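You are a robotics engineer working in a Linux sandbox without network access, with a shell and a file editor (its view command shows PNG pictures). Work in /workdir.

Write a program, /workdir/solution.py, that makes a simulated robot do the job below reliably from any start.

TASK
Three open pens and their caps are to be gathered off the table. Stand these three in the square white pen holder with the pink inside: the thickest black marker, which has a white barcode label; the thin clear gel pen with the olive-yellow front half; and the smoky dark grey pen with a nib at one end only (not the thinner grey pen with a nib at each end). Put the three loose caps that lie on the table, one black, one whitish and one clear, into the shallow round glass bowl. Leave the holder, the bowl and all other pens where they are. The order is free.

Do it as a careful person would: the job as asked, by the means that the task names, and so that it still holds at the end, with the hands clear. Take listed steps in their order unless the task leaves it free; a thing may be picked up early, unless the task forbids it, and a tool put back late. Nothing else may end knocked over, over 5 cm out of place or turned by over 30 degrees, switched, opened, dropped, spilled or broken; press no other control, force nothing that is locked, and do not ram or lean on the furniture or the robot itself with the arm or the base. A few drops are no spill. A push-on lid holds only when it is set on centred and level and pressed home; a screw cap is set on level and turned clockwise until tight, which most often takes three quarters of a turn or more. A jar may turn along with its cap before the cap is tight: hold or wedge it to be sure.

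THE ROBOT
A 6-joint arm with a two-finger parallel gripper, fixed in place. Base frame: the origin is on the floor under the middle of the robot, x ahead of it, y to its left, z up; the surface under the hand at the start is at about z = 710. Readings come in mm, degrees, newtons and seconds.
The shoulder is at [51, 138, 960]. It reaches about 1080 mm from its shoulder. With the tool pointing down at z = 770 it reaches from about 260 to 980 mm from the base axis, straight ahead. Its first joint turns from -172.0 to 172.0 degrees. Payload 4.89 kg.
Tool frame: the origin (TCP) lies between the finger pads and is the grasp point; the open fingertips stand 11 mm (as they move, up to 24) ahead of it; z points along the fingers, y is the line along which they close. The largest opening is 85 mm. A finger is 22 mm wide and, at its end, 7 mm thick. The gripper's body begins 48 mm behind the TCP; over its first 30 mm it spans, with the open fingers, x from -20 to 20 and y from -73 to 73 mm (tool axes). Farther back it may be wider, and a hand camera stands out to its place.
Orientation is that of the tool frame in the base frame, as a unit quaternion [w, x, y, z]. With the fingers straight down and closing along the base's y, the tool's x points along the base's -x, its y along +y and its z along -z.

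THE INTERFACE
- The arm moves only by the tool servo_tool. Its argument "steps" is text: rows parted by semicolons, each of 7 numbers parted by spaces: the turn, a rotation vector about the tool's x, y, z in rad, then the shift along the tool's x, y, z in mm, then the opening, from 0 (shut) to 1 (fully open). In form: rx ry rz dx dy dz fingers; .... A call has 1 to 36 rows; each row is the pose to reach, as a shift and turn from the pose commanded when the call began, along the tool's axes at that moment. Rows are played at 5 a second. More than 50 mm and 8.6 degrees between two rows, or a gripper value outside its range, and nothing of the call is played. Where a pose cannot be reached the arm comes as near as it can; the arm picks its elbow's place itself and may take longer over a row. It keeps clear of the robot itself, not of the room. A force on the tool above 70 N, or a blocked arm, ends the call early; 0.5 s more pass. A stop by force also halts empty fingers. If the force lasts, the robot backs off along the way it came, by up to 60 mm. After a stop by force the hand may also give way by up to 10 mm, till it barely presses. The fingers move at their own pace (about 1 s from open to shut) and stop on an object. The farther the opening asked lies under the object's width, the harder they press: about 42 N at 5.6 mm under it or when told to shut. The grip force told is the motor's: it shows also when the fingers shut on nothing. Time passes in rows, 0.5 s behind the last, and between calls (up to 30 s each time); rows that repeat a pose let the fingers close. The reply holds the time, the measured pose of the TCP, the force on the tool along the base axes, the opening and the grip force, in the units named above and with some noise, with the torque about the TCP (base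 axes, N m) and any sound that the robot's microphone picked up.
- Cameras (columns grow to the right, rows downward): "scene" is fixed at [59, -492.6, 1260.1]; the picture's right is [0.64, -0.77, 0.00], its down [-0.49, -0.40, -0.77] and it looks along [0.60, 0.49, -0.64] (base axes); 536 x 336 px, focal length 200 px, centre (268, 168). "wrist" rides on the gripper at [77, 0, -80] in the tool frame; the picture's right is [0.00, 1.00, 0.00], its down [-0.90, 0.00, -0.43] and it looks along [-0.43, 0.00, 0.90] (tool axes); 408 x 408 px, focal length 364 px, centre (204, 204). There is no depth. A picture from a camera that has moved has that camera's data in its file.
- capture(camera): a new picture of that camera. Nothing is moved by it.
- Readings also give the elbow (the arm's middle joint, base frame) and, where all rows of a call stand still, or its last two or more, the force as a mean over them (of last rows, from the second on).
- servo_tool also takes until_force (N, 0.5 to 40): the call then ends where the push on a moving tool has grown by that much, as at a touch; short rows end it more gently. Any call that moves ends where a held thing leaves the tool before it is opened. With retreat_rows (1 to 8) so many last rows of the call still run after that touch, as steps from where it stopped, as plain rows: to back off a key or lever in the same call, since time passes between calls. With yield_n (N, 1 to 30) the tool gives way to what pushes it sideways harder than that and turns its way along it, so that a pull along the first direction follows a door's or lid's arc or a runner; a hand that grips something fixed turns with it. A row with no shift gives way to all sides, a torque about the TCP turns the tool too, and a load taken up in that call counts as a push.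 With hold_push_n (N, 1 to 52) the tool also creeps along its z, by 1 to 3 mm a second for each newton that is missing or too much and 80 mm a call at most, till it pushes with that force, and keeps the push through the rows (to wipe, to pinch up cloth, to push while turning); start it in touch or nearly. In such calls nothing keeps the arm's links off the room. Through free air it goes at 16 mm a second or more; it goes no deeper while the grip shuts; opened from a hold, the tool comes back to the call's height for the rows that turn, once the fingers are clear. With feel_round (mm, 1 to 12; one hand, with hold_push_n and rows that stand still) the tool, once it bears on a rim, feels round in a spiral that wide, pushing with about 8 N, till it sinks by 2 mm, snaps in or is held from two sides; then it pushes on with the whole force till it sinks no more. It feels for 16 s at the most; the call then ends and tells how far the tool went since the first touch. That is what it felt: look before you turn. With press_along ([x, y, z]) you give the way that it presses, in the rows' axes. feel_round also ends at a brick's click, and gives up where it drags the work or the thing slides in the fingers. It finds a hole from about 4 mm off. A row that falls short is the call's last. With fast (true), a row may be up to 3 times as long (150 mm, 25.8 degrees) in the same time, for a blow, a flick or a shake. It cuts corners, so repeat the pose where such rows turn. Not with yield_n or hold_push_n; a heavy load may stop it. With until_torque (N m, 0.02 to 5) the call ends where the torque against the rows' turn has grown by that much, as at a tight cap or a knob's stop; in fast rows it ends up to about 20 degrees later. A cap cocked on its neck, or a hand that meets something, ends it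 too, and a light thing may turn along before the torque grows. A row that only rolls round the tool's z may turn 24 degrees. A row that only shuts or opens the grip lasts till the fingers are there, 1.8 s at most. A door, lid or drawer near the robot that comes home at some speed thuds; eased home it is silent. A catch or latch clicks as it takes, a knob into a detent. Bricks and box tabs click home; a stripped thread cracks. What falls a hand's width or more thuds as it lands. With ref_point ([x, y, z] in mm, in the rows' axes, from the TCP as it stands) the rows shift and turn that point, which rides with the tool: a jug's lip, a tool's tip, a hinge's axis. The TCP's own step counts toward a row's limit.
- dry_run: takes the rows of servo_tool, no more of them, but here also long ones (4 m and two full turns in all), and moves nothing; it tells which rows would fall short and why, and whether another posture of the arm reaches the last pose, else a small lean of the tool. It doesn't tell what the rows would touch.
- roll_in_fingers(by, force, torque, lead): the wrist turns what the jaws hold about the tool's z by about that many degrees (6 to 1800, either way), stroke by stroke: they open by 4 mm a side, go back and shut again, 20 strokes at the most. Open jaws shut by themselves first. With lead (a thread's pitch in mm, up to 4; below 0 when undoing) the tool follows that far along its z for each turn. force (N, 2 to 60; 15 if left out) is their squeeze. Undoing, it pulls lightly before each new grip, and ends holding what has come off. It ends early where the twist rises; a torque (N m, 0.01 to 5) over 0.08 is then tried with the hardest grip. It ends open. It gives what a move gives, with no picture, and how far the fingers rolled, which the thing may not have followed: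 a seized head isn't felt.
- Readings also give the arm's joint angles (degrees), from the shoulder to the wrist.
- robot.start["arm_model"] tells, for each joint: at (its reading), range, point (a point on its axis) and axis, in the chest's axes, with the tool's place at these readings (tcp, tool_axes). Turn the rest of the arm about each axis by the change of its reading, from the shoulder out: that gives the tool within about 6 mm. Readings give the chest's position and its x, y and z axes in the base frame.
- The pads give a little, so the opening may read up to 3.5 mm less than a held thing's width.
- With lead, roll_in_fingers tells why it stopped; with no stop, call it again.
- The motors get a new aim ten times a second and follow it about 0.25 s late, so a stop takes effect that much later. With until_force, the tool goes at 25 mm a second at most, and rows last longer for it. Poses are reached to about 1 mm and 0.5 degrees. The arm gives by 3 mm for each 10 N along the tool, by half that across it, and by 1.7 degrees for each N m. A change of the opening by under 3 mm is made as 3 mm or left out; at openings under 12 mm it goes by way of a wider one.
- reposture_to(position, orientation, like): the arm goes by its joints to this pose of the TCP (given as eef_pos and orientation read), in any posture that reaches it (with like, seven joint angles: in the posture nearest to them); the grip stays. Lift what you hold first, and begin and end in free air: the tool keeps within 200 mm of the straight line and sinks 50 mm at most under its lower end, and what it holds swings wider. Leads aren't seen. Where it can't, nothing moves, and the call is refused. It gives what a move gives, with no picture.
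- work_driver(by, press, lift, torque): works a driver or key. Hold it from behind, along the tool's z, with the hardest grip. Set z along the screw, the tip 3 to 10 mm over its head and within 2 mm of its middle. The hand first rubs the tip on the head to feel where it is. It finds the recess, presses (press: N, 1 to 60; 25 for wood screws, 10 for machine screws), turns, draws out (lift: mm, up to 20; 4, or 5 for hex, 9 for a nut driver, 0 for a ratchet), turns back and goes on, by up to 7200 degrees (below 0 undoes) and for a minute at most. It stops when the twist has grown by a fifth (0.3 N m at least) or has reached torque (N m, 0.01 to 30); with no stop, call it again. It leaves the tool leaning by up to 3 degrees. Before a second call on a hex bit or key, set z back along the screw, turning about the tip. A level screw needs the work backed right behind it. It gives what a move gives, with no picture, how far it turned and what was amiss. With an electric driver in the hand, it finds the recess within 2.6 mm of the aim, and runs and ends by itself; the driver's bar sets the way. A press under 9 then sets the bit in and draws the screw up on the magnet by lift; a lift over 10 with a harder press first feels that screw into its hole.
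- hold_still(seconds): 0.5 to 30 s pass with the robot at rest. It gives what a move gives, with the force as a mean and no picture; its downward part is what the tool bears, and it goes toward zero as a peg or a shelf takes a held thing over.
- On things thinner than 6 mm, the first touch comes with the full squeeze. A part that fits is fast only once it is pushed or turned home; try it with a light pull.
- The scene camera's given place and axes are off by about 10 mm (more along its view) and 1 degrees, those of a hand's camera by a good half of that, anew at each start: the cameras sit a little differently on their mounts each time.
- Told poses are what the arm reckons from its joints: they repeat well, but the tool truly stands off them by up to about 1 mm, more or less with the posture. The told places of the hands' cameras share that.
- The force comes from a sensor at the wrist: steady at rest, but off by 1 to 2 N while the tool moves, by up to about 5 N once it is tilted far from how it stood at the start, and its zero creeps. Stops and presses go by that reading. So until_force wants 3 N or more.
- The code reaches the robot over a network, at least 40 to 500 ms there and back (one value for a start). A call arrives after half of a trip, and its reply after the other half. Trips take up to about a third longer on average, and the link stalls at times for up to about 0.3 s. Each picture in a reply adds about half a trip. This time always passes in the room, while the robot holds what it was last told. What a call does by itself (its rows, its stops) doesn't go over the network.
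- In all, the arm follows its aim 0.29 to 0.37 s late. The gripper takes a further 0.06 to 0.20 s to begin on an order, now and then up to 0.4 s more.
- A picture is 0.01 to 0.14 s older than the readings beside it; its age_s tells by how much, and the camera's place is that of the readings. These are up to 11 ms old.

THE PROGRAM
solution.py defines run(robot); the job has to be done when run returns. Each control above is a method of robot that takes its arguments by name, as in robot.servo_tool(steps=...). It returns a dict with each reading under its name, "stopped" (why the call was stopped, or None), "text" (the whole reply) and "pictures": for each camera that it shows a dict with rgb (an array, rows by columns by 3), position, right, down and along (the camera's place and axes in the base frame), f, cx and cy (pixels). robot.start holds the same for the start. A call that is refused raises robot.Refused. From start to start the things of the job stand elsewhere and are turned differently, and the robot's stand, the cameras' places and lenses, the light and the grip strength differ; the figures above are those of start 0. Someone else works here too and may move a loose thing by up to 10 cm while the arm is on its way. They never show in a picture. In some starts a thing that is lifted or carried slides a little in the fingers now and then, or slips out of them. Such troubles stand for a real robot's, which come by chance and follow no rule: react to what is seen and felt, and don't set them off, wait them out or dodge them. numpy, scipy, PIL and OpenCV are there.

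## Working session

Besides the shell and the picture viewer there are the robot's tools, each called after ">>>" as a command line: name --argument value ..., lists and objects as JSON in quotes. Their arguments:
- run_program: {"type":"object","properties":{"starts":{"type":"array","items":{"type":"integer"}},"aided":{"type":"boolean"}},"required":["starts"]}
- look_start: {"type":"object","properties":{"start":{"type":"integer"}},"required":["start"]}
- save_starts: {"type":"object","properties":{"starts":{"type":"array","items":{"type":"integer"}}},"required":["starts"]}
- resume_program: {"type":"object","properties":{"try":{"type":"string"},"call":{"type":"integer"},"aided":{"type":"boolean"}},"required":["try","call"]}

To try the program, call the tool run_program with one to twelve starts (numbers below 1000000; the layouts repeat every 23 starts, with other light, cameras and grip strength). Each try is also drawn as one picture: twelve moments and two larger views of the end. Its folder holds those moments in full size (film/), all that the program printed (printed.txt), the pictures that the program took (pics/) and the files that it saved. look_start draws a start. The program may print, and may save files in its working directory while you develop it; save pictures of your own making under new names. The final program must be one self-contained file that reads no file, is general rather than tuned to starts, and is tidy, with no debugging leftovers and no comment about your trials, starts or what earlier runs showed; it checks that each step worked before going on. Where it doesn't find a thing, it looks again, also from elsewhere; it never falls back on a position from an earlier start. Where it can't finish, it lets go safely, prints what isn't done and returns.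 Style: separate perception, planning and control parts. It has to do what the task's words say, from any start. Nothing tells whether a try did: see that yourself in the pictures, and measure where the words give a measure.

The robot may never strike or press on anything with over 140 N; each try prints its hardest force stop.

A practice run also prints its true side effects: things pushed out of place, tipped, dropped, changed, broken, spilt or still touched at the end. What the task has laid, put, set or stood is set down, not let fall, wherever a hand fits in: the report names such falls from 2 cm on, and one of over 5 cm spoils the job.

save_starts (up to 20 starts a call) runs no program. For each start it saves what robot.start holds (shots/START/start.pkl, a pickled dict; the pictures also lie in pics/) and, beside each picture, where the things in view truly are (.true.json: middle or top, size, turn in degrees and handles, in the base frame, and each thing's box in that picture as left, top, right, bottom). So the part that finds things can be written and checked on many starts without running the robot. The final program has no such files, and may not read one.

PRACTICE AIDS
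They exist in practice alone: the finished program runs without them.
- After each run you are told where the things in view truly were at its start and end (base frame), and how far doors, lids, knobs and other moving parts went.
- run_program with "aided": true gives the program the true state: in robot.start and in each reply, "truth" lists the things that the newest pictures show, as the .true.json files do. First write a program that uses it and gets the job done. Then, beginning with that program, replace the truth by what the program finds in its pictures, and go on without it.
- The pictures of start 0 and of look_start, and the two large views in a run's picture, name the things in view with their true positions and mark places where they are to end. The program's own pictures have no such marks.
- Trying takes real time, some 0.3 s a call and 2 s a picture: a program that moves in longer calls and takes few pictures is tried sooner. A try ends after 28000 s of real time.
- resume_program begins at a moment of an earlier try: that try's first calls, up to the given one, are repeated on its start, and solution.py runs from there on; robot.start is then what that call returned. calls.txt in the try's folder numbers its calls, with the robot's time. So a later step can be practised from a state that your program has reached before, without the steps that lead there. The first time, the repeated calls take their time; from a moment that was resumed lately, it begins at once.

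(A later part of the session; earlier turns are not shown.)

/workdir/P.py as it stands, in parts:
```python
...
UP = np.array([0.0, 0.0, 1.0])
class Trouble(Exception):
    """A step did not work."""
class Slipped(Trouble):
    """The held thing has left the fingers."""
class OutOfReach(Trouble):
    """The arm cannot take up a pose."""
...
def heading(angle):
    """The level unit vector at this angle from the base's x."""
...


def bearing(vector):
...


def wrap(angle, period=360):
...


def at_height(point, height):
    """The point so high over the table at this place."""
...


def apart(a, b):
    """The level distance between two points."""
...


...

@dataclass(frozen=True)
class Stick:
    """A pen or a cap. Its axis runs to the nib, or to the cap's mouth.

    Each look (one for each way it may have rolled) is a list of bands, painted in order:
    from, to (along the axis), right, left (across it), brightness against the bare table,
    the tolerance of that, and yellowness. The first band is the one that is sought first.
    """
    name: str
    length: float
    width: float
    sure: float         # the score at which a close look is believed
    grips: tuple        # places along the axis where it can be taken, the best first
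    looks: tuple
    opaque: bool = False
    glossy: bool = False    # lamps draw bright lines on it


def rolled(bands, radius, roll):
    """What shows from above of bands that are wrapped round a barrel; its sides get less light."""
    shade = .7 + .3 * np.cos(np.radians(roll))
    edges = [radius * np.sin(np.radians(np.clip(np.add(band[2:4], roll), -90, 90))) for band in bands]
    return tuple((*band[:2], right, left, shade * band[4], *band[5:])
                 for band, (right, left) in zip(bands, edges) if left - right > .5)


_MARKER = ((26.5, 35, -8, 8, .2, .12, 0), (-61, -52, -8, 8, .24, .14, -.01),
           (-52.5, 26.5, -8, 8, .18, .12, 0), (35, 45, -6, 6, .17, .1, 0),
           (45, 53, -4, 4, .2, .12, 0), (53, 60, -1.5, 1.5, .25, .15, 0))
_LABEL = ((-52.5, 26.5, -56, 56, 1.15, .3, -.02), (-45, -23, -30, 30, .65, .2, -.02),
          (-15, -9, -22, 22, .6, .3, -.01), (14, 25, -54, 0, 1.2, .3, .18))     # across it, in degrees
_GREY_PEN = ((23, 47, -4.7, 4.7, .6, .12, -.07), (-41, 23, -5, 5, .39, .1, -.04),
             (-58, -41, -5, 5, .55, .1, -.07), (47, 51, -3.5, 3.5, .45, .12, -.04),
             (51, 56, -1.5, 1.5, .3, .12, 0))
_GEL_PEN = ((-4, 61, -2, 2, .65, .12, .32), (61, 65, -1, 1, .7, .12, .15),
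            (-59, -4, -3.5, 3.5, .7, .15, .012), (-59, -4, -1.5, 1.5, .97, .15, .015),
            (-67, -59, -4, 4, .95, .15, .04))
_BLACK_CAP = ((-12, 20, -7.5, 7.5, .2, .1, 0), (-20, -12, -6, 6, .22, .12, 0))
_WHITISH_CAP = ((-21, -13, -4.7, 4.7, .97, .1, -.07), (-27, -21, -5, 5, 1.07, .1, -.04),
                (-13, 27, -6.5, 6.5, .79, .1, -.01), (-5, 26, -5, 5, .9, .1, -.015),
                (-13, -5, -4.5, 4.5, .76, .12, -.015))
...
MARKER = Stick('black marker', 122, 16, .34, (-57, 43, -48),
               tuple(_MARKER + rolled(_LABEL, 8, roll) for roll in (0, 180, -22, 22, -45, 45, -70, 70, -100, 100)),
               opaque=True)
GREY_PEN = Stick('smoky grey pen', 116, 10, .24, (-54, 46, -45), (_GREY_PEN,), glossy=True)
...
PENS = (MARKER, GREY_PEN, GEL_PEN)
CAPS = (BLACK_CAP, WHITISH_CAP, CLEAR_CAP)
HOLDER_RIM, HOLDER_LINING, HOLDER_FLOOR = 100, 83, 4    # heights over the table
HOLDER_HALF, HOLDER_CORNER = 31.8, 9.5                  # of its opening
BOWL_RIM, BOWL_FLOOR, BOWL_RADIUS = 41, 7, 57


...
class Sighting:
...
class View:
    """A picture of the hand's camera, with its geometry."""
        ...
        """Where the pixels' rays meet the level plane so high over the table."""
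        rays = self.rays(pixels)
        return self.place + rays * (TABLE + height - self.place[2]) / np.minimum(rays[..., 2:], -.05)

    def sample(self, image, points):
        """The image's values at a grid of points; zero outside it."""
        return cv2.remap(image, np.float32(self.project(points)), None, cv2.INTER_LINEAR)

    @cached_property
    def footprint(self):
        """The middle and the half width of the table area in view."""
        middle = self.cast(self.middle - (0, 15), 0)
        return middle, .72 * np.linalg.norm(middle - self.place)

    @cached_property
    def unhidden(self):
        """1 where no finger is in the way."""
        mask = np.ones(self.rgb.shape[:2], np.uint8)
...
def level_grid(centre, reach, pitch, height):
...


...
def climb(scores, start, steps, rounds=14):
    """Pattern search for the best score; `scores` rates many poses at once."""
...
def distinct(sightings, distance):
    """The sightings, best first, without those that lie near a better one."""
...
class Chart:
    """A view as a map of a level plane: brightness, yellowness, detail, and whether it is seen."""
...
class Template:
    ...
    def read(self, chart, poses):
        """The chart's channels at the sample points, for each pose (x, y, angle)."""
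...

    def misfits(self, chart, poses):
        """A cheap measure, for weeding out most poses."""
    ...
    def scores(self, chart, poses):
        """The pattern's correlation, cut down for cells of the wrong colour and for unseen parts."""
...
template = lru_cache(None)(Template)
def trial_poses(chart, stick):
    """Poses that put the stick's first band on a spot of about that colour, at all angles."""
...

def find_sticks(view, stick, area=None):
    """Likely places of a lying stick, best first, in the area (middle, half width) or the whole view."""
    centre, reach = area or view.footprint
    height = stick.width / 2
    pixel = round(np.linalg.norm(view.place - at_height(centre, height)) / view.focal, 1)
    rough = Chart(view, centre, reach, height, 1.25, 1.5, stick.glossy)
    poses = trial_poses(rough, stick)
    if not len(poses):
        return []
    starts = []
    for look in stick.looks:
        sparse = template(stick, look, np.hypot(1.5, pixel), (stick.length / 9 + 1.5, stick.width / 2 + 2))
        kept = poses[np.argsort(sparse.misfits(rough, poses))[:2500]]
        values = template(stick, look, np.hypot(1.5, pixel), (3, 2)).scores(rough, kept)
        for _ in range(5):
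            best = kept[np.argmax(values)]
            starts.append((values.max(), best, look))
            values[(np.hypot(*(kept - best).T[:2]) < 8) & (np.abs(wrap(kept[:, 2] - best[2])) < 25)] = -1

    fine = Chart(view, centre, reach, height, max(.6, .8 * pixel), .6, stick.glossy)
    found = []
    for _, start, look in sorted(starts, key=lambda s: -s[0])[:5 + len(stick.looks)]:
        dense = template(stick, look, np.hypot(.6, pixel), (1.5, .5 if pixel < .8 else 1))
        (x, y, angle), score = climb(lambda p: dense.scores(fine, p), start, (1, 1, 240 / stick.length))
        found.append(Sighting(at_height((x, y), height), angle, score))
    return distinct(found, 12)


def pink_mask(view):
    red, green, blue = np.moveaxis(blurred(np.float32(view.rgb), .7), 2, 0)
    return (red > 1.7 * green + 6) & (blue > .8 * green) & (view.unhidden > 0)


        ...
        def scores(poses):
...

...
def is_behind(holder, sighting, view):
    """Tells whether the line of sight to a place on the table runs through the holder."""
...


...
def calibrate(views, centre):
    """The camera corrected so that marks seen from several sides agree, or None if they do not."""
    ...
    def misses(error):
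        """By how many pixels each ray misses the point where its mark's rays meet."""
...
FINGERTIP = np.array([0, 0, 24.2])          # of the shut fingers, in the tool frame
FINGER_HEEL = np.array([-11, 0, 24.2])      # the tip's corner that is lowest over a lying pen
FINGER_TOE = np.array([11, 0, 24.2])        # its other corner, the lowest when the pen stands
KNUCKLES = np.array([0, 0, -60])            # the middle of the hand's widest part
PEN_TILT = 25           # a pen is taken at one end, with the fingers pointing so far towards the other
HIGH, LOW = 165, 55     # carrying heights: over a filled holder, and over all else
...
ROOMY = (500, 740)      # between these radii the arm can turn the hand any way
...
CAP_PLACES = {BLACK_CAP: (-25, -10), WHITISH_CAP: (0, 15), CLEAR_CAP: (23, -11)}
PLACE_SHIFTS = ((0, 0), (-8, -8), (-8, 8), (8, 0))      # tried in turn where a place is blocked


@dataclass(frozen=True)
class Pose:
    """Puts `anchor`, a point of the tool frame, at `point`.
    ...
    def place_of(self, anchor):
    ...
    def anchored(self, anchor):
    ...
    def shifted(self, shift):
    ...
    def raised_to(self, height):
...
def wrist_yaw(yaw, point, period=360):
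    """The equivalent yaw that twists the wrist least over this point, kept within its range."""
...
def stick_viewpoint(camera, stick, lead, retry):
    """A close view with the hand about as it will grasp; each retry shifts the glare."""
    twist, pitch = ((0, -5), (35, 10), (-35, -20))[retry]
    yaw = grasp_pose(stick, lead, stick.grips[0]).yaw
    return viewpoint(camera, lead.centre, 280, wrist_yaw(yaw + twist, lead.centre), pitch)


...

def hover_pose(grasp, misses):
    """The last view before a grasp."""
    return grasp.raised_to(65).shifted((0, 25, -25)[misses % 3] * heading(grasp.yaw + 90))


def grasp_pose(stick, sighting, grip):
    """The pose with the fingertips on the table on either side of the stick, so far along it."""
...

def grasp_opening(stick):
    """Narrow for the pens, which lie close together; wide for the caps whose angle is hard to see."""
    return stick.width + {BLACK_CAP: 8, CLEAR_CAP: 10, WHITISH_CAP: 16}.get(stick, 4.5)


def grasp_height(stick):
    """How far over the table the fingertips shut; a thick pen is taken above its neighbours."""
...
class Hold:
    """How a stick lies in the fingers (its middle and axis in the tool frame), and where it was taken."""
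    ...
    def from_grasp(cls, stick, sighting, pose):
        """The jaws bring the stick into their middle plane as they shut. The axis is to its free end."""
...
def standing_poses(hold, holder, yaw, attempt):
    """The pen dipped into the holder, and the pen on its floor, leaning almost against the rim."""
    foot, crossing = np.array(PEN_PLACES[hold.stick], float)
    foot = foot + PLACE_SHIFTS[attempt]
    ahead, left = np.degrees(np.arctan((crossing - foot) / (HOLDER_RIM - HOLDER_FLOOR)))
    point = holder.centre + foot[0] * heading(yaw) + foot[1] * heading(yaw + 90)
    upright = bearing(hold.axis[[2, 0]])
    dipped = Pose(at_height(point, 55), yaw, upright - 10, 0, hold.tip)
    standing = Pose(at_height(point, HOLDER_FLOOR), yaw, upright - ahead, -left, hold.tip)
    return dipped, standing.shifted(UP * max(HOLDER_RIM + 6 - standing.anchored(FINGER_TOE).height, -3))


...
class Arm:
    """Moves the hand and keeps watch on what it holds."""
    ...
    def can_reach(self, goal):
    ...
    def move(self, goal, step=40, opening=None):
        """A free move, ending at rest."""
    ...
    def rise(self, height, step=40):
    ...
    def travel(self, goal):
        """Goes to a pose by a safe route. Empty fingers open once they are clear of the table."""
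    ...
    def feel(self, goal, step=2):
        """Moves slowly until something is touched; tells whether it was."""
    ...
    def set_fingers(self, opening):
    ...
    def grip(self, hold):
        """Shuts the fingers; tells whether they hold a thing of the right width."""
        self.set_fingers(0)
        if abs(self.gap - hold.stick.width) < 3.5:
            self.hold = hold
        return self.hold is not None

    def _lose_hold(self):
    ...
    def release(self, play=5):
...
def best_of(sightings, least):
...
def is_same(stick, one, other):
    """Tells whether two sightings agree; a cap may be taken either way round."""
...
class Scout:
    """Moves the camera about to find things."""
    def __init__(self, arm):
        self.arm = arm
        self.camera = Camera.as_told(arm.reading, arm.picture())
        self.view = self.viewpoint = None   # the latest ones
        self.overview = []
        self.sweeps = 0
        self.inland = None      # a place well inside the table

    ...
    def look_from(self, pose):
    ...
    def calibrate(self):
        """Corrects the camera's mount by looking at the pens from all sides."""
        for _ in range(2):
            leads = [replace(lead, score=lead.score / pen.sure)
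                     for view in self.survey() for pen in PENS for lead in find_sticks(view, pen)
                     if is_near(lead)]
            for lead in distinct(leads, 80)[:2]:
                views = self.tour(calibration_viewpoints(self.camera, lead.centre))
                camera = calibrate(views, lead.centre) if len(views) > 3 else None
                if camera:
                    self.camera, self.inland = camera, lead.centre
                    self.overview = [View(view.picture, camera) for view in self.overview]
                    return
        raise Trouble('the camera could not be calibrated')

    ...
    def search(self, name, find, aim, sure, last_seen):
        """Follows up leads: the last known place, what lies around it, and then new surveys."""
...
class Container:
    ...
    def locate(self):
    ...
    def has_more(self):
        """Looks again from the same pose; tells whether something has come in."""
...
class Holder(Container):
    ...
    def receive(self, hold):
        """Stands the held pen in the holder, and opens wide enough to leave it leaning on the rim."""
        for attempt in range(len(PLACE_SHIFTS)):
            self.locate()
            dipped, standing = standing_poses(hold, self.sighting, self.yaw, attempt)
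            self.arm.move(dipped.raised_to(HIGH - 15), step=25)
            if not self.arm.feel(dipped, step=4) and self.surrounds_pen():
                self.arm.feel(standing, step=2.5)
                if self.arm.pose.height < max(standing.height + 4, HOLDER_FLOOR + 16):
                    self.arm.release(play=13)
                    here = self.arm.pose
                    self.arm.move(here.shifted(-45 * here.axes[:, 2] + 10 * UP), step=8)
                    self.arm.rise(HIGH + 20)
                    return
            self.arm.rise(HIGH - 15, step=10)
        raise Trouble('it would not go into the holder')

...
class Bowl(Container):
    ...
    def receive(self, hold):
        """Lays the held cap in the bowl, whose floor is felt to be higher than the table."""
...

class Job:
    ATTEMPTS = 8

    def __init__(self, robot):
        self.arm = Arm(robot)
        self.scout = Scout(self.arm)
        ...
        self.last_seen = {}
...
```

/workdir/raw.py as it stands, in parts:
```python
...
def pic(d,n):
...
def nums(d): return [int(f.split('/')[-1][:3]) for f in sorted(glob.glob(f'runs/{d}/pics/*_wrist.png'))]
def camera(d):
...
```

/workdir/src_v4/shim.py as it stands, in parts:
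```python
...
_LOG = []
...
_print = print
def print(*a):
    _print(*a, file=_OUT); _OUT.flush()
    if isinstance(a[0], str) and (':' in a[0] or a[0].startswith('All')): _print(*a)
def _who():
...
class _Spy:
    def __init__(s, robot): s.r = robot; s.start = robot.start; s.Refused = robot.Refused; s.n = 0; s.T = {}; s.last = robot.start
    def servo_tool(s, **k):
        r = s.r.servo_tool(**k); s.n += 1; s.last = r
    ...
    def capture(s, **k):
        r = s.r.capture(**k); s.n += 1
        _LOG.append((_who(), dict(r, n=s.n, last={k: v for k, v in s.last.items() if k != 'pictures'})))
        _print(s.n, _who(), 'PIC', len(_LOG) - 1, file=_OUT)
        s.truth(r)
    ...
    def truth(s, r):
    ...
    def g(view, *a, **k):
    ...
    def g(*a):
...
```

>>> resume_program --try "023_start303" --call 99 --aided true

```text
start 303: the program ran to its end; ended at 194 s after 1 calls; force stops 0; side effects: pen holder is still touched; big marker is still touched; picture: runs/028_start303/film.png
truly, at the start (base frame, mm): thick black marker middle [632.0, -97.0, 718.0], turned -97.0 degrees; pen holder middle [961.0, -84.0, 761.0], turned -168.0 degrees; thick marker cap middle [642.0, -388.0, 717.0], turned -125.0 degrees; frosted glass bowl middle [354.0, -586.0, 730.0], turned -49.0 degrees; grey rollerball pen middle [634.0, -35.0, 715.0], turned -92.0 degrees; rollerball cap middle [604.0, -392.0, 715.0], turned 12.0 degrees; olive gel pen middle [633.0, -71.0, 714.0], turned -94.0 degrees; short grey twin marker cap middle [560.0, -277.0, 721.0], turned 92.0 degrees; short red twin marker cap middle [558.0, -270.0, 714.0], turned 92.0 degrees; white gel pen middle [586.0, -244.0, 714.0], turned -90.0 degrees; short fine liner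 cap middle [556.0, -299.0, 714.0], turned 90.0 degrees; blue gel pen middle [590.0, -286.0, 719.0], turned -89.0 degrees; broad pen nib middle [576.0, -134.0, 714.0], turned to 0.0 degrees (shut 0.0, open 2.0); frosted gel pen middle [600.0, -220.0, 714.0], turned -97.0 degrees; short black twin marker cap middle [558.0, -319.0, 714.0], turned 90.0 degrees; red gel pen middle [592.0, -280.0, 714.0], turned -88.0 degrees
truly, at the end (base frame, mm): thick black marker middle [976.0, -67.0, 777.0], turned 103.0 degrees; pen holder middle [961.0, -84.0, 761.0], turned -168.0 degrees; frosted glass bowl middle [354.0, -586.0, 730.0], turned -49.0 degrees; grey rollerball pen middle [634.0, -35.0, 715.0], turned -92.0 degrees; olive gel pen middle [633.0, -71.0, 714.0], turned -94.0 degrees; third album page middle [905.0, 187.0, 739.0], turned to -0.0 degrees (shut 0.0, open 152.0); album cover middle [905.0, 192.0, 748.0], turned to -0.0 degrees (shut 0.0, open 178.0); photo album middle [905.0, 194.0, 734.0], turned -91.0 degrees; black brush pen middle [673.0, -116.0, 715.0], turned -98.0 degrees; black double marker middle [667.0, -128.0, 715.0], turned -99.0 degrees; peach gel pen middle [646.0, -135.0, 715.0], turned -99.0 degrees; black sign pen middle [657.0, -162.0, 715.0], turned -99.0 degrees; grey twin-tip pen middle [637.0, -145.0, 714.0], turned -100.0 degrees; long double marker cap middle [602.0, -117.0, 716.0], turned 81.0 degrees; frosted gel pen middle [600.0, -220.0, 714.0], turned -97.0 degrees; red twin marker middle [622.0, -268.0, 715.0], turned -88.0 degrees
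truly, parts that move: broad pen nib turns from 0 (shut) to 2 (open) degrees: 0 at the start, 0 to 0 on the way, 0 at the end; album cover turns from 0 (shut) to 178 (open) degrees: -0 at the start, -0 to -0 on the way, -0 at the end; third album page turns from 0 (shut) to 152 (open) degrees: -0 at the start, -0 to -0 on the way, -0 at the end
Pose(point=array([980.05240355, -59.92913607, 824.47850308]), yaw=np.float64(12.0533981196042), pitch=np.float64(56.42030385815472), roll=np.float64(-8.962821320080895), anchor=array([ 0. ,  0. , 24.2])) 16.3 [959.9, -62.1, 837.7]
{'name': 'thick black marker', 'centre': [976.0, -67.0, 777.0], 'size': [16.0, 16.0, 122.0], 'yaw': 103.0, 'tilt': 170, 'foot_top_z': [715.0, 839.0]}
{'name': 'pen holder', 'centre': [961.0, -84.0, 761.0], 'size': [76.0, 76.0, 102.0], 'yaw': -168.0, 'tilt': 0, 'foot_top_z': [710.0, 812.0]}
```

>>> resume_program --try "023_start303" --call 100 --aided true

```text
start 303: the program ran to its end; ended at 196 s after 1 calls; force stops 0; side effects: big marker is still touched; picture: runs/029_start303/film.png
truly, at the start (base frame, mm): thick black marker middle [632.0, -97.0, 718.0], turned -97.0 degrees; pen holder middle [961.0, -84.0, 761.0], turned -168.0 degrees; thick marker cap middle [642.0, -388.0, 717.0], turned -125.0 degrees; frosted glass bowl middle [354.0, -586.0, 730.0], turned -49.0 degrees; grey rollerball pen middle [634.0, -35.0, 715.0], turned -92.0 degrees; rollerball cap middle [604.0, -392.0, 715.0], turned 12.0 degrees; olive gel pen middle [633.0, -71.0, 714.0], turned -94.0 degrees; short grey twin marker cap middle [560.0, -277.0, 721.0], turned 92.0 degrees; short red twin marker cap middle [558.0, -270.0, 714.0], turned 92.0 degrees; white gel pen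 middle [586.0, -244.0, 714.0], turned -90.0 degrees; short fine liner cap middle [556.0, -299.0, 714.0], turned 90.0 degrees; blue gel pen middle [590.0, -286.0, 719.0], turned -89.0 degrees; broad pen nib middle [576.0, -134.0, 714.0], turned to 0.0 degrees (shut 0.0, open 2.0); frosted gel pen middle [600.0, -220.0, 714.0], turned -97.0 degrees; short black twin marker cap middle [558.0, -319.0, 714.0], turned 90.0 degrees; red gel pen middle [592.0, -280.0, 714.0], turned -88.0 degrees
truly, at the end (base frame, mm): thick black marker middle [977.0, -62.0, 777.0], turned 110.0 degrees; pen holder middle [961.0, -79.0, 763.0], turned -165.0 degrees; frosted glass bowl middle [354.0, -586.0, 730.0], turned -49.0 degrees; grey rollerball pen middle [634.0, -35.0, 715.0], turned -92.0 degrees; olive gel pen middle [633.0, -71.0, 714.0], turned -94.0 degrees; third album page middle [905.0, 187.0, 739.0], turned to -0.0 degrees (shut 0.0, open 152.0); album cover middle [905.0, 192.0, 748.0], turned to -0.0 degrees (shut 0.0, open 178.0); photo album middle [905.0, 194.0, 734.0], turned -91.0 degrees; black brush pen middle [673.0, -116.0, 715.0], turned -98.0 degrees; black double marker middle [667.0, -128.0, 715.0], turned -99.0 degrees; peach gel pen middle [646.0, -135.0, 715.0], turned -99.0 degrees; black sign pen middle [657.0, -162.0, 715.0], turned -99.0 degrees; grey twin-tip pen middle [637.0, -145.0, 714.0], turned -100.0 degrees; long double marker cap middle [602.0, -117.0, 716.0], turned 81.0 degrees; frosted gel pen middle [600.0, -220.0, 714.0], turned -97.0 degrees; red twin marker middle [622.0, -268.0, 715.0], turned -88.0 degrees
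truly, parts that move: broad pen nib turns from 0 (shut) to 2 (open) degrees: 0 at the start, 0 to 0 on the way, 0 at the end; album cover turns from 0 (shut) to 178 (open) degrees: -0 at the start, -0 to -0 on the way, -0 at the end; third album page turns from 0 (shut) to 152 (open) degrees: -0 at the start, -0 to -0 on the way, -0 at the end
Pose(point=array([979.95240355, -60.02913607, 824.37850308]), yaw=np.float64(12.0533981196042), pitch=np.float64(56.42030385815472), roll=np.float64(-8.962821320080895), anchor=array([ 0. ,  0. , 24.2])) 29.3 [959.8, -62.2, 837.6]
{'name': 'thick black marker', 'centre': [977.0, -62.0, 777.0], 'size': [16.0, 16.0, 122.0], 'yaw': 109.0, 'tilt': 168, 'foot_top_z': [715.0, 839.0]}
{'name': 'pen holder', 'centre': [961.0, -79.0, 763.0], 'size': [76.0, 76.0, 102.0], 'yaw': -166.0, 'tilt': 3, 'foot_top_z': [710.0, 816.0]}
```

>>> resume_program --try "023_start303" --call 101 --aided true

```text
start 303: the program ran to its end; ended at 199 s after 1 calls; force stops 0; side effects: none; picture: runs/030_start303/film.png
truly, at the start (base frame, mm): thick black marker middle [632.0, -97.0, 718.0], turned -97.0 degrees; pen holder middle [961.0, -84.0, 761.0], turned -168.0 degrees; thick marker cap middle [642.0, -388.0, 717.0], turned -125.0 degrees; frosted glass bowl middle [354.0, -586.0, 730.0], turned -49.0 degrees; grey rollerball pen middle [634.0, -35.0, 715.0], turned -92.0 degrees; rollerball cap middle [604.0, -392.0, 715.0], turned 12.0 degrees; olive gel pen middle [633.0, -71.0, 714.0], turned -94.0 degrees; short grey twin marker cap middle [560.0, -277.0, 721.0], turned 92.0 degrees; short red twin marker cap middle [558.0, -270.0, 714.0], turned 92.0 degrees; white gel pen middle [586.0, -244.0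, 714.0], turned -90.0 degrees; short fine liner cap middle [556.0, -299.0, 714.0], turned 90.0 degrees; blue gel pen middle [590.0, -286.0, 719.0], turned -89.0 degrees; broad pen nib middle [576.0, -134.0, 714.0], turned to 0.0 degrees (shut 0.0, open 2.0); frosted gel pen middle [600.0, -220.0, 714.0], turned -97.0 degrees; short black twin marker cap middle [558.0, -319.0, 714.0], turned 90.0 degrees; red gel pen middle [592.0, -280.0, 714.0], turned -88.0 degrees
truly, at the end (base frame, mm): thick black marker middle [976.0, -55.0, 775.0], turned 117.0 degrees; pen holder middle [964.0, -76.0, 761.0], turned -160.0 degrees; frosted glass bowl middle [354.0, -586.0, 730.0], turned -49.0 degrees; grey rollerball pen middle [634.0, -35.0, 715.0], turned -92.0 degrees; olive gel pen middle [633.0, -71.0, 714.0], turned -94.0 degrees; aqua click pen middle [929.0, -200.0, 715.0], turned -90.0 degrees; third album page middle [905.0, 187.0, 739.0], turned to -0.0 degrees (shut 0.0, open 152.0); album cover middle [905.0, 192.0, 748.0], turned to -0.0 degrees (shut 0.0, open 178.0); black brush pen middle [673.0, -116.0, 715.0], turned -98.0 degrees; black double marker middle [667.0, -128.0, 715.0], turned -99.0 degrees; photo album middle [905.0, 194.0, 734.0], turned -91.0 degrees; peach gel pen middle [646.0, -135.0, 715.0], turned -99.0 degrees; black sign pen middle [657.0, -162.0, 715.0], turned -99.0 degrees; grey twin-tip pen middle [637.0, -145.0, 714.0], turned -100.0 degrees; long double marker cap middle [602.0, -117.0, 716.0], turned 81.0 degrees; frosted gel pen middle [600.0, -220.0, 714.0], turned -97.0 degrees
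truly, parts that move: broad pen nib turns from 0 (shut) to 2 (open) degrees: 0 at the start, 0 to 0 on the way, 0 at the end; album cover turns from 0 (shut) to 178 (open) degrees: -0 at the start, -0 to -0 on the way, -0 at the end; third album page turns from 0 (shut) to 152 (open) degrees: -0 at the start, -0 to -0 on the way, -0 at the end
Pose(point=array([941.85240355, -63.62913607, 858.77850308]), yaw=np.float64(12.053398119604196), pitch=np.float64(56.42030385815472), roll=np.float64(-8.962821320080895), anchor=array([ 0. ,  0. , 24.2])) 29.3 [921.7, -65.8, 872.0]
{'name': 'thick black marker', 'centre': [976.0, -55.0, 775.0], 'size': [16.0, 16.0, 122.0], 'yaw': 117.0, 'tilt': 168, 'foot_top_z': [713.0, 836.0]}
{'name': 'pen holder', 'centre': [964.0, -76.0, 761.0], 'size': [76.0, 76.0, 102.0], 'yaw': -160.0, 'tilt': 0, 'foot_top_z': [710.0, 812.0]}
```

```bash
cd /workdir && python3 - <<'E'
def sub(p, old, new):
    s = open(p).read()
    assert s.count(old) == 1, (p, old[:60], s.count(old))
    open(p, 'w').write(s.replace(old, new))

p = 'src/2_perception.py'
sub(p, '''    @cached_property
    def footprint(self):''', '''    def pixel_size(self, point):
        return round(np.linalg.norm(point - self.place) / self.focal, 1)

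    @cached_property
    def footprint(self):''')
s = open(p).read()
a = s.index('def find_sticks('); b = s.index('def pink_mask(')
s = s[:a] + '''def fitted(view, stick, starts, centre, reach):
    """The sightings that result from refining each start: a pose and a look."""
    height = stick.width / 2
    pixel = view.pixel_size(at_height(centre, height))
    chart = Chart(view, centre, reach, height, max(.6, .8 * pixel), .6, stick.glossy)
    for start, look in starts:
        dense = template(stick, look, np.hypot(.6, pixel), (1.5, .5 if pixel < .8 else 1))
        (x, y, angle), score = climb(lambda poses: dense.scores(chart, poses), start, (1, 1, 240 / stick.length))
        yield Sighting(at_height((x, y), height), angle, score)


def find_sticks(view, stick, area=None):
    """Likely places of a lying stick, best first, in the area (middle, half width) or the whole view."""
    centre, reach = area or view.footprint
    blur = np.hypot(1.5, view.pixel_size(at_height(centre, stick.width / 2)))
    chart = Chart(view, centre, reach, stick.width / 2, 1.25, 1.5, stick.glossy)
    poses = trial_poses(chart, stick)
    if not len(poses):
        return []
    rated = []
    for look in stick.looks:
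        sparse = template(stick, look, blur, (stick.length / 9 + 1.5, stick.width / 2 + 2))
        kept = poses[np.argsort(sparse.misfits(chart, poses))[:2500]]
        values = template(stick, look, blur, (3, 2)).scores(chart, kept)
        for _ in range(5):
            best = kept[np.argmax(values)]
            rated.append((values.max(), best, look))
            values[(np.hypot(*(kept - best).T[:2]) < 8) & (np.abs(wrap(kept[:, 2] - best[2])) < 25)] = -1
    starts = [start for _, *start in sorted(rated, key=lambda r: -r[0])[:5 + len(stick.looks)]]
    return distinct(fitted(view, stick, starts, centre, reach), 12)


def shows_too(view, stick, sighting):
    """Tells whether another view shows something just there that is about as much like the stick."""
    if apart(sighting.centre, view.footprint[0]) > view.footprint[1]:
        return False
    starts = [((*sighting.centre[:2], sighting.angle), look) for look in stick.looks]
    return any(other.score > .6 * sighting.score
               for other in fitted(view, stick, starts, sighting.centre, stick.length / 2 + 30))


def clutter(view, points):
    """The share of a grid of points at which the view does not show bare table."""
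    light, yellow = cv2.split(view.sample(view.contrast, points))
    return np.mean((light < .6) | (np.abs(yellow) > .1))


''' + s[b:]
open(p, 'w').write(s)

p = 'src/3_planning.py'
sub(p, '''FINGER_HEEL = np.array([-11, 0, 24.2])      # the tip's corner that is lowest over a lying pen
FINGER_TOE = np.array([11, 0, 24.2])        # its other corner, the lowest when the pen stands
KNUCKLES = np.array([0, 0, -60])            # the middle of the hand's widest part
''', '''FINGER_HEEL = np.array([-11, 0, 24.2])      # the tip's edge that is lowest over a lying pen
FINGER_TOE = np.array([11, 0, 24.2])        # its other edge, the lowest when the pen stands
FINGER_THICKNESS = 7
HAND = np.array([(0, 0, 14, 16), (0, 0, -18, 28), (0, 42, -58, 24), (0, -42, -58, 24), (0, 0, -100, 46),
                 (77, 0, -85, 32), (0, 0, -165, 50)])       # as balls: x, y, z and radius
''')
sub(p, '''PLACE_SHIFTS = ((0, 0), (-8, -8), (-8, 8), (8, 0))      # tried in turn where a place is blocked
''', '''PLACE_SHIFTS = ((0, 0), (-8, -8), (-8, 8), (8, 0))      # tried in turn where a place is blocked
PEN_PLAY = 13           # the fingers open by so much, to leave a pen leaning on the rim
''')
sub(p, '''    yaw = grasp_pose(stick, lead, stick.grips[0]).yaw
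''', '''    yaw = direct_grips(stick, lead)[0].pose_at(lead).yaw
''')
s = open(p).read()
a = s.index('def hover_pose('); b = s.index('def grasp_opening(')
s = s[:a] + '''@dataclass(frozen=True)
class Grip:
    """A way to take a stick: the place along it, the hand's yaw against it, and the hand's pitch."""
    along: float
    turn: float
    pitch: float
    direct: bool    # held so, it can go straight into its container
    cost: float

    def pose_at(self, sighting):
        """The pose with the fingertips on the table on either side of the stick."""
        point = at_height(sighting.centre + self.along * heading(sighting.angle), 0)
        yaw = wrist_yaw(sighting.angle + self.turn, point)
        return Pose(point, yaw, self.pitch, 0, FINGER_HEEL if self.pitch else FINGERTIP)


def direct_grips(stick, sighting):
    """A pen by one of its ends; a cap from straight above, with the least twist of the wrist."""
    if stick in PENS:
        return [Grip(along, 180 * (along < 0), -PEN_TILT, True, .3 * rank) for rank, along in enumerate(stick.grips)]
    turn = wrist_yaw(sighting.angle, sighting.centre, 180) - sighting.angle
    return [Grip(along, turn, 0, True, .3 * rank) for rank, along in enumerate(stick.grips)]


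def spare_grips(stick):
    """Grips that only serve to move a stick to a better place."""
    places = np.linspace(min(stick.grips) + 5, max(stick.grips) - 5, 7 if stick in PENS else 3)
    return [Grip(along, turn, pitch, False, 1 + abs(along) / 100 - pitch / 80)
            for along in places for turn in (0, 180) for pitch in (0, -12, -25, -40)]


def room_beside(holder, pose):
    """How far the hand stays from the holder and the pens in it."""
    if holder is None:
        return np.inf
    balls = np.array([pose.place_of(ball) for ball in HAND[:, :3]]) - at_height(holder.centre, 0)
    local = balls @ np.column_stack([heading(holder.angle), heading(holder.angle + 90), UP])
    return np.min(np.linalg.norm(np.maximum(np.abs(local) - FILLED_HOLDER, 0), axis=1) - HAND[:, 3])


def finger_prints(stick, grasp):
    """A grid of points where the fingertips come down, at the height of a pen's middle."""
    aside = grasp_opening(stick) / 2 + np.arange(1, FINGER_THICKNESS + 1)
    back = 3 if grasp.pitch else 11
    return np.array([[grasp.point + 5 * UP + ahead * heading(grasp.yaw) + left * heading(grasp.yaw + 90)
                      for left in (*aside, *-aside)] for ahead in np.linspace(-11, back, 8)])


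def grips_to_try(stick, sighting, view, holder, misses):
    """The grips that keep off the holder; first those with bare table for the fingers, away from any misses."""
    def cost(grip):
        grasp = grip.pose_at(sighting)
        missed = sum(np.exp(-(apart(grasp.point, miss) / 15) ** 2) for miss in misses)
        return grip.cost + missed + 8 * max(clutter(view, finger_prints(stick, grasp)) - .05, 0)

    grips = direct_grips(stick, sighting) + spare_grips(stick)
    return sorted((grip for grip in grips if room_beside(holder, grip.pose_at(sighting)) > 0), key=cost)


def hover_pose(grasp, holder, retry):
    """The last view before a grasp: low, unless the holder is near; each retry shifts the glare."""
    low = grasp.raised_to(LOW + 10)
    pose = low if room_beside(holder, low) > 60 else grasp.raised_to(HIGH)
    return pose.shifted((0, 25, -25)[retry % 3] * heading(grasp.yaw + 90))


def bare_spots(views, inland, holder):
    """Places on the table where the arm has room, the barest first."""
    spots = [inland + radius * heading(angle) for radius in (100, 160) for angle in range(0, 360, 20)]
    spots = [spot for spot in spots if ROOMY[0] < apart(spot, (0, 0)) < ROOMY[1]
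             and (holder is None or apart(spot, holder.centre) > 220)]
    return sorted(spots, key=lambda spot: min(clutter(view, level_grid(spot, 90, 3, 5)) for view in views))


def aside_pose(hold, spot):
    """The pose in which a stick was taken, moved so that it lies on the spot."""
    place = hold.taken_at.shifted(spot - hold.taken_at.place_of(hold.centre))
    return replace(place, yaw=wrist_yaw(place.yaw, spot)).raised_to(0)


''' + s[b:]
open(p, 'w').write(s)
sub(p, '''    return dipped, standing.shifted(UP * max(HOLDER_RIM + 6 - standing.anchored(FINGER_TOE).height, -3))
''', '''    spread = (hold.stick.width + PEN_PLAY) / 2 + FINGER_THICKNESS
    lowest = min(standing.anchored(FINGER_TOE + (0, side, 0)).height for side in (spread, -spread))
    return dipped, standing.shifted(UP * max(HOLDER_RIM + 6 - lowest, -3))
''')
sub('src/1_head.py', '''HOLDER_HALF, HOLDER_CORNER = 31.8, 9.5                  # of its opening
''', '''HOLDER_HALF, HOLDER_CORNER = 31.8, 9.5                  # of its opening
FILLED_HOLDER = (39, 39, 135)                           # half widths and height, with the pens
''')

p = 'src/5_job.py'
sub(p, '''        self.overview = []
''', '''        self.overview = []      # the views of the latest survey
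        self.first_views = []   # taken before anything was touched
''')
sub(p, '''                    self.overview = [View(view.picture, camera) for view in self.overview]
''', '''                    self.overview = [View(view.picture, camera) for view in self.overview]
                    self.first_views = self.overview + [View(view.picture, camera) for view in views]
''')
sub(p, '''        """Stands the held pen in the holder, and opens wide enough to leave it leaning on the rim."""''',
       '''        """Stands the held pen in the holder."""''')
sub(p, 'self.arm.release(play=13)', 'self.arm.release(PEN_PLAY)')
s = open(p).read()
s = s[:s.index('class Job:')] + '''class Errand:
    """Brings one pen or cap into its container."""
    ATTEMPTS = 10

    def __init__(self, stick, container, holder):
        self.stick, self.container, self.holder = stick, container, holder
        self.arm, self.scout = container.arm, container.scout
        self.sighting = None
        self.misses = []        # where grasps have failed
        self.lenient = False    # it is not on the bare table, so it may lie among the other pens
        self.fell_in = False    # it slipped over its container, and there seems to be more in that
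        self.done = False

    def run(self):
        self.lenient = False
        for attempt in range(self.ATTEMPTS):
            try:
                self.deliver(attempt)
            except NotFound as trouble:
                print(trouble)
                self.done = self.fell_in
                if self.lenient:
                    return
                self.lenient = True
            except Trouble as trouble:
                print(f'{self.stick.name}: {trouble}')
                self.free_hand()
            if self.done:
                return

    def deliver(self, attempt):
        container = self.container
        if container.sighting is None:
            container.locate()
        aim = partial(stick_viewpoint, self.scout.camera, self.stick)
        self.sighting = self.scout.search(self.stick.name, self.find, aim, self.sure, self.sighting)
        self.fell_in = False
        if self.stick in CAPS and apart(self.sighting.centre, container.sighting.centre) < BOWL_RADIUS - 12:
            self.done = True
            return
        clear = self.sighting.score > self.stick.sure
        grip = self.hover(attempt)
        try:
            if self.pick(grip) and grip.direct and clear:
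                container.receive(self.arm.hold)
                self.done = container.has_more()
            else:
                self.lay_aside()
        except Slipped as slip:
            print(f'{self.stick.name}: {slip}')
            self.fell_in = apart(self.arm.let_go_at, container.sighting.centre) < 80 and container.has_more()
        self.sighting = replace(self.sighting, centre=at_height(self.arm.let_go_at, 0))
        self.misses = []

    @property
    def sure(self):
        return self.stick.sure * (.5 if self.lenient else 1)

    def find(self, view, area=None):
        """Likely places, but for those where the holder is what the camera sees, and mere look-alikes."""
        holder = self.holder.sighting
        return [seen for seen in find_sticks(view, self.stick, area)
                if not (holder and is_behind(holder, seen, view) or self.lenient and self.is_look_alike(seen))]

    def is_look_alike(self, seen):
        """Tells whether a poor match has been lying there all along."""
        return seen.score < self.stick.sure and (
            seen.score < .4 * self.sure or any(shows_too(view, self.stick, seen) for view in self.scout.first_views))

    def choose_grip(self):
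        for grip in grips_to_try(self.stick, self.sighting, self.scout.view, self.holder.sighting, self.misses):
            if self.arm.can_reach(grip.pose_at(self.sighting)):
                return grip
        raise OutOfReach('it lies out of reach')

    def hover(self, attempt):
        """Brings the hand over the stick until a fresh picture shows it as expected; gives the grip."""
        for _ in range(3):
            expected, grip = self.sighting, self.choose_grip()
            view = self.scout.look_from(hover_pose(grip.pose_at(expected), self.holder.sighting, attempt))
            seen = self.find(view, (expected.centre, self.stick.length / 2 + 50))
            best = best_of(seen, self.sure / 2)
            if best and is_same(self.stick, best, expected):
                self.sighting = replace(best, angle=expected.angle + wrap(best.angle - expected.angle, 180))
                return grip
            if not best_of(seen, self.sure):
                break
            self.sighting = best
        raise Trouble('it is no longer where it was')

    def pick(self, grip):
        """Feels for the table beside the stick, shuts and lifts; tells whether the fingers got right down.

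        Once other places have failed, they may also shut on top of the things that it lies on.
        """
        grasp = grip.pose_at(self.sighting)
        self.misses.append(grasp.point)
        self.arm.move(grasp.raised_to(self.arm.pose.height - 24), step=8, opening=grasp_opening(self.stick))
        self.arm.feel(grasp.raised_to(-4))
        touch = self.arm.pose.anchored(grasp.anchor).height
        is_down = touch < 3
        if not is_down and (len(self.misses) < 3 or touch > 25):
            raise Trouble('the fingers came down on something')
        self.arm.move(grasp.raised_to(touch + grasp_height(self.stick) * is_down))
        if not self.arm.grip(Hold.from_grasp(self.stick, self.sighting, self.arm.pose.anchored(grasp.anchor))):
            raise Trouble('the fingers did not get it')
        self.arm.move(grasp.raised_to(LOW), step=12)
        return is_down

    def lay_aside(self):
        """Lays the held stick on a bare part of the table, where it can be seen and taken well."""
        spots = bare_spots(self.scout.overview, self.scout.inland, self.holder.sighting)
        place = next(filter(self.arm.can_reach, (aside_pose(self.arm.hold, spot) for spot in spots)), None)
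        if place is None:
            raise OutOfReach('there is no room to lay it aside')
        self.lower_to(place)
        self.arm.release()
        self.arm.rise(LOW, step=10)

    def lower_to(self, place):
        self.arm.travel(place.shifted(30 * UP))
        self.arm.feel(place.raised_to(-4))

    def free_hand(self):
        """Sets down what is held where it was taken, and lifts the hand."""
        with suppress(Trouble):
            if self.arm.hold:
                self.lower_to(self.arm.hold.taken_at)
        with suppress(Trouble):
            if self.arm.hold:
                self.arm.feel(self.arm.pose.raised_to(-4), step=4)
        with suppress(Trouble):
            self.arm.release()
            self.arm.rise(HIGH, step=15)


def run(robot):
    arm = Arm(robot)
    scout = Scout(arm)
    holder, bowl = Holder(arm, scout), Bowl(arm, scout)
    errands = [Errand(stick, holder if stick in PENS else bowl, holder) for stick in PENS + CAPS]
    try:
        scout.calibrate()
        for errand in 2 * errands:
            if not errand.done:
                errand.run()
        arm.rise(HIGH + 50)
    except Trouble as trouble:
        print(trouble)
    left = [errand.stick.name for errand in errands if not errand.done]
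    if left:
        print('Not done: ' + ', '.join(left))
    else:
        print('All three pens stand in the holder and all three caps lie in the bowl.')
'''
open(p, 'w').write(s)
sub('src/3_planning.py', 'def bare_spots(views, inland, holder):', 'def bare_spots(views, inland, holder):')
E
./build.sh; awk 'length > 120 {print FILENAME": "FNR": "length}' src/[1-5]*.py; python3 -m pyflakes P.py 2>&1 | head
export OMP_NUM_THREADS=1; python3 - <<'E'
from raw import *
import time
from P import *
np.set_printoptions(suppress=True,precision=2)
def show(d,n,stick,holder,misses=[]):
    cam=camera(d); v=View(pic(d,n),cam); s=find_sticks(v,stick)[0]; t=time.time()
    G=grips_to_try(stick,s,v,holder,misses)
    print(d,n,stick.name,s.centre[:2],round(s.angle),round(s.score,2),len(G),round(time.time()-t,2))
    print('  ',[(round(g.along),round(g.turn),g.pitch,g.direct,round(clutter(v,finger_prints(stick,g.pose_at(s))),2),round(room_beside(holder,g.pose_at(s)))) for g in G[:7]])
    return cam
H=Sighting(at_height((857,-121),100),6,1)
show('025_start322',80,MARKER,H); show('025_start322',135,GREY_PEN,H); show('025_start322',217,GREY_PEN,H)
d='025_start317'; H=Sighting(at_height((877,-11),100),30,1)
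cam=show(d,159,GREY_PEN,H)
first=[View(pic(d,n),cam) for n in nums(d)[2:17]]
for n in (144,148,154,159):
    v=View(pic(d,n),cam); t=time.time()
    print(n,[(s.centre[:2].round().tolist(),round(s.angle),round(s.score,2),any(shows_too(o,GREY_PEN,s) for o in first)) for s in find_sticks(v,GREY_PEN)],time.time()-t)
sp=bare_spots(first[:9],at_height((683,-21),0),H); print([(s[:2].round().tolist(),round(min(clutter(v,level_grid(s,90,3,5)) for v in first[:9]),3)) for s in sp[:8]])
E
```

```text
python3.13: No module named pyflakes
025_start322 80 black marker [581.72 -97.38] 353 0.58 59 0.06
   [(-57, 180, -25, True, np.float64(0.01), 224), (-52, 0, 0, False, np.float64(0.06), 238), (-52, 180, 0, False, np.float64(0.06), 176), (-52, 0, -12, False, np.float64(0.01), 211), (-52, 0, -25, False, np.float64(0.01), 169), (-52, 0, -40, False, np.float64(0.01), 124), (-52, 180, -12, False, np.float64(0.1), 189)]
025_start322 135 smoky grey pen [669.77 -61.61] 356 0.45 54 0.06
   [(46, 0, -25, True, np.float64(0.0), 3), (-4, 0, 0, False, np.float64(0.0), 104), (-4, 180, 0, False, np.float64(0.0), 42), (11, 0, 0, False, np.float64(0.0), 90), (11, 180, 0, False, np.float64(0.0), 28), (-4, 0, -12, False, np.float64(0.0), 83), (-4, 180, -12, False, np.float64(0.0), 56)]
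025_start322 217 smoky grey pen [ 954.13 -113.45] 349 0.29 18 0.02
   [(46, 0, -25, True, np.float64(0.0), 38), (-4, 180, 0, False, np.float64(0.02), 9), (11, 180, 0, False, np.float64(0.0), 23), (11, 180, -12, False, np.float64(0.0), 8), (26, 180, 0, False, np.float64(0.0), 37), (26, 180, -12, False, np.float64(0.0), 23), (41, 180, 0, False, np.float64(0.02), 52)]
025_start317 159 smoky grey pen [ 641.8  -260.36] 102 0.2 59 0.06
   [(-54, 180, -25, True, np.float64(0.0), 274), (-45, 180, -25, True, np.float64(0.0), 269), (-34, 0, 0, False, np.float64(0.0), 256), (-34, 180, 0, False, np.float64(0.0), 245), (-49, 0, 0, False, np.float64(0.0), 266), (-49, 180, 0, False, np.float64(0.0), 250), (-34, 0, -12, False, np.float64(0.0), 252)]
144 [([644.0, -258.0], 100, 0.21, False), ([647.0, -278.0], 280, 0.13, False)] 0.33904004096984863
148 [([643.0, -265.0], 101, 0.16, False), ([646.0, -278.0], 281, 0.11, False)] 0.25228285789489746
154 [([646.0, -260.0], 98, 0.2, False), ([648.0, -278.0], 278, 0.13, False)] 0.27030038833618164
159 [([642.0, -260.0], 102, 0.2, False), ([646.0, -277.0], 281, 0.11, False)] 0.2565290927886963
[([523.0, -21.0], np.float64(0.0)), ([533.0, 34.0], np.float64(0.001)), ([533.0, -76.0], np.float64(0.002)), ([560.0, 82.0], np.float64(0.006)), ([603.0, 118.0], np.float64(0.021)), ([655.0, 137.0], np.float64(0.037)), ([560.0, -124.0], np.float64(0.055)), ([589.0, 13.0], np.float64(0.069))]
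```

```bash
cd /workdir && python3 - <<'E'
def sub(p, old, new):
    s = open(p).read()
    assert s.count(old) == 1, (p, old[:60], s.count(old))
    open(p, 'w').write(s.replace(old, new))
p='src/5_job.py'
sub(p, '''    def run(self):
        self.lenient = False
''', '''    def run(self):
''')
sub(p, '''        self.misses = []

    @property''', '''
    @property''')
sub(p, '''        self.misses.append(grasp.point)
        self.arm.move(grasp.raised_to(self.arm.pose.height - 24)''', '''        self.arm.move(grasp.raised_to(self.arm.pose.height - 20)''')
sub(p, '''        if not is_down and (len(self.misses) < 3 or touch > 25):
            raise Trouble('the fingers came down on something')
        self.arm.move(grasp.raised_to(touch + grasp_height(self.stick) * is_down))
        if not self.arm.grip(Hold.from_grasp(self.stick, self.sighting, self.arm.pose.anchored(grasp.anchor))):
            raise Trouble('the fingers did not get it')
''', '''        if is_down or len(self.misses) >= 2 and touch < 25:
            self.arm.move(grasp.raised_to(touch + grasp_height(self.stick) * is_down))
            self.arm.grip(Hold.from_grasp(self.stick, self.sighting, self.arm.pose.anchored(grasp.anchor)))
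        if not self.arm.hold:
            self.misses.append(grasp.point)
            raise Trouble('the fingers did not get it' if is_down else 'the fingers came down on something')
''')
sub('src/4_control.py', '''        """Shuts the fingers; tells whether they hold a thing of the right width."""
        self.set_fingers(0)
        if abs(self.gap - hold.stick.width) < 3.5:
            self.hold = hold
        return self.hold is not None
''', '''        """Shuts the fingers; the hold counts if they stop on a thing of the right width."""
        self.set_fingers(0)
        if abs(self.gap - hold.stick.width) < 3.5:
            self.hold = hold
''')
sub('src/shim.py', '''        _LOG.append((_who(), dict(r,''', '''        _LOG.append((_who(), dict(r,''')
sub('src/shim.py', '''s.T = {}; s.last = robot.start
''', '''s.T = {}; s.last = robot.start; s.truth(robot.start)
''')
sub('src/shim.py', "def run(robot):\n", '''_pick = Errand.pick
def pick(self, grip):
    _print('    grip', self.stick.name, round(grip.along), round(grip.turn), grip.pitch, grip.direct, 'score', round(self.sighting.score, 2), 'room', np.round(room_beside(self.holder.sighting, grip.pose_at(self.sighting))), file=_OUT)
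    ok = _pick(self, grip)
    if 'inject' in globals(): inject(self)
    return ok
Errand.pick = pick
def run(robot):
''')
E
cat > src/inject.py <<'E'
_RNG = None; _M = None
def inject(self):
    global _RNG, _M
    arm = self.arm
    if _RNG is None:
        e = arm.robot.start['eef_pos']; _RNG = np.random.default_rng(int(abs(e[0] * 100 + e[1] * 1000)) + SALT)
        _M = self.sighting.centre
    if hasattr(self, 'dropped'): return
    self.dropped = True
    r = _RNG; u = r.random(); H = self.holder.sighting
    if self.stick not in WHICH: return
    kind = 'big' if u < .35 else 'small' if u < .6 else 'near'
    for _ in range(300):
        h = r.uniform(32, 45)
        if kind == 'big': t = _M + (r.uniform(-70, 50), r.uniform(-230, -130), 0)
        elif kind == 'small': t = _M + (r.uniform(-30, 70), r.uniform(-80, -5), 0)
        elif self.stick in PENS: t = H.centre + r.uniform(50, 100) * heading(r.uniform(0, 360)); h = r.uniform(30, 70)
        else:
            B = self.container.sighting.centre; t = B + r.uniform(68, 90) * heading(bearing(_M - B) + r.uniform(-70, 70)); h = r.uniform(48, 55)
        goal = replace(arm.pose.anchored(arm.hold.centre), point=at_height(t, h), yaw=wrist_yaw(r.uniform(0, 360), t))
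        ends = [goal.place_of(arm.hold.centre + k * arm.hold.axis * self.stick.length / 2) for k in np.linspace(-1, 1, 9)]
        if min(apart(p, H.centre) for p in ends) > 54 and room_beside(H, goal) > 15 and t[0] < _M[0] + 400 and arm.can_reach(goal): break
    else: return
    arm.travel(goal); arm.release(20); arm.rise(HIGH, 15)
    raise Slipped('DROPPED ' + kind)
SALT = 0
WHICH = PENS + CAPS
E
cat > build.sh <<'E'
#!/bin/bash
cd /workdir; cat src/[1-5]_*.py > P.py
if [ "$1" = final ]; then cp P.py solution.py; elif [ "$1" = inject ]; then cat P.py src/shim.py src/inject.py > solution.py; else cat P.py src/shim.py > solution.py; fi
python3 -c "import P, solution"; rm -f dev.txt
E
sed -i "s/if isinstance(a\[0\], str) and (':' in a\[0\] or a\[0\].startswith('All')): _print(\*a)/if str(a[0]).startswith(('All', 'Not')): _print(*a)/" src/shim.py
./build.sh inject; cat rep.py; cat lp.py
```

```text
import sys,re,glob
for pat in sys.argv[1:]:
  for d in sorted(glob.glob(f'runs/{pat}*')):
    T=open(d+'/dev.txt').read().splitlines(); out=[]; who=''
    for l in T:
        if ' PIC ' in l: who=l; n=l.split()[-1]
        elif l.startswith('    find_') and ('close_in' in who or 'hover' in who):
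            sc=re.findall(r', (-?[\d.]+)\)',l); nm=l.split('[')[0].split()
            tag={'find_holders':'H','find_bowls':'B'}.get(nm[0]) or (nm[1][0]+nm[-1][0])
            out.append(f"{tag}{'h' if 'hover' in who else ''}#{n}:"+'/'.join(x[1:] if x[0]=='0' else x for x in sc)); who=''
        elif re.match(r'(rise|dipped|touch|covered|again) ',l): w=l.split(); out.append(w[0]+'='+','.join(f'{float(x):.2f}' for x in w[1:]))
        elif ' dry would' in l: out.append('DRY')
        elif 'grip/set' in l: out.append('gap='+re.search(r'\] ([\d.]+) \[',l).group(1))
        elif re.match(r'[a-zA-Z]',l): out.append('\n  >> '+l[:150]+'\n')
    print(d,' '.join(out))
import sys
from common import *
L=load(f'runs/{sys.argv[1]}/log.pkl'); idx=[int(x) for x in sys.argv[2].split(',')]
sheet([np.clip(L[i][1]['pictures']['wrist']['rgb']*max(1,130/np.median(L[i][1]['pictures']['wrist']['rgb'])),0,255).astype('u1') for i in idx],'v/a.png',min(4,len(idx)),int(sys.argv[3]) if len(sys.argv)>3 else 340,[f'{i} '+'/'.join(L[i][0].split('/')[1:3]) for i in idx])
```

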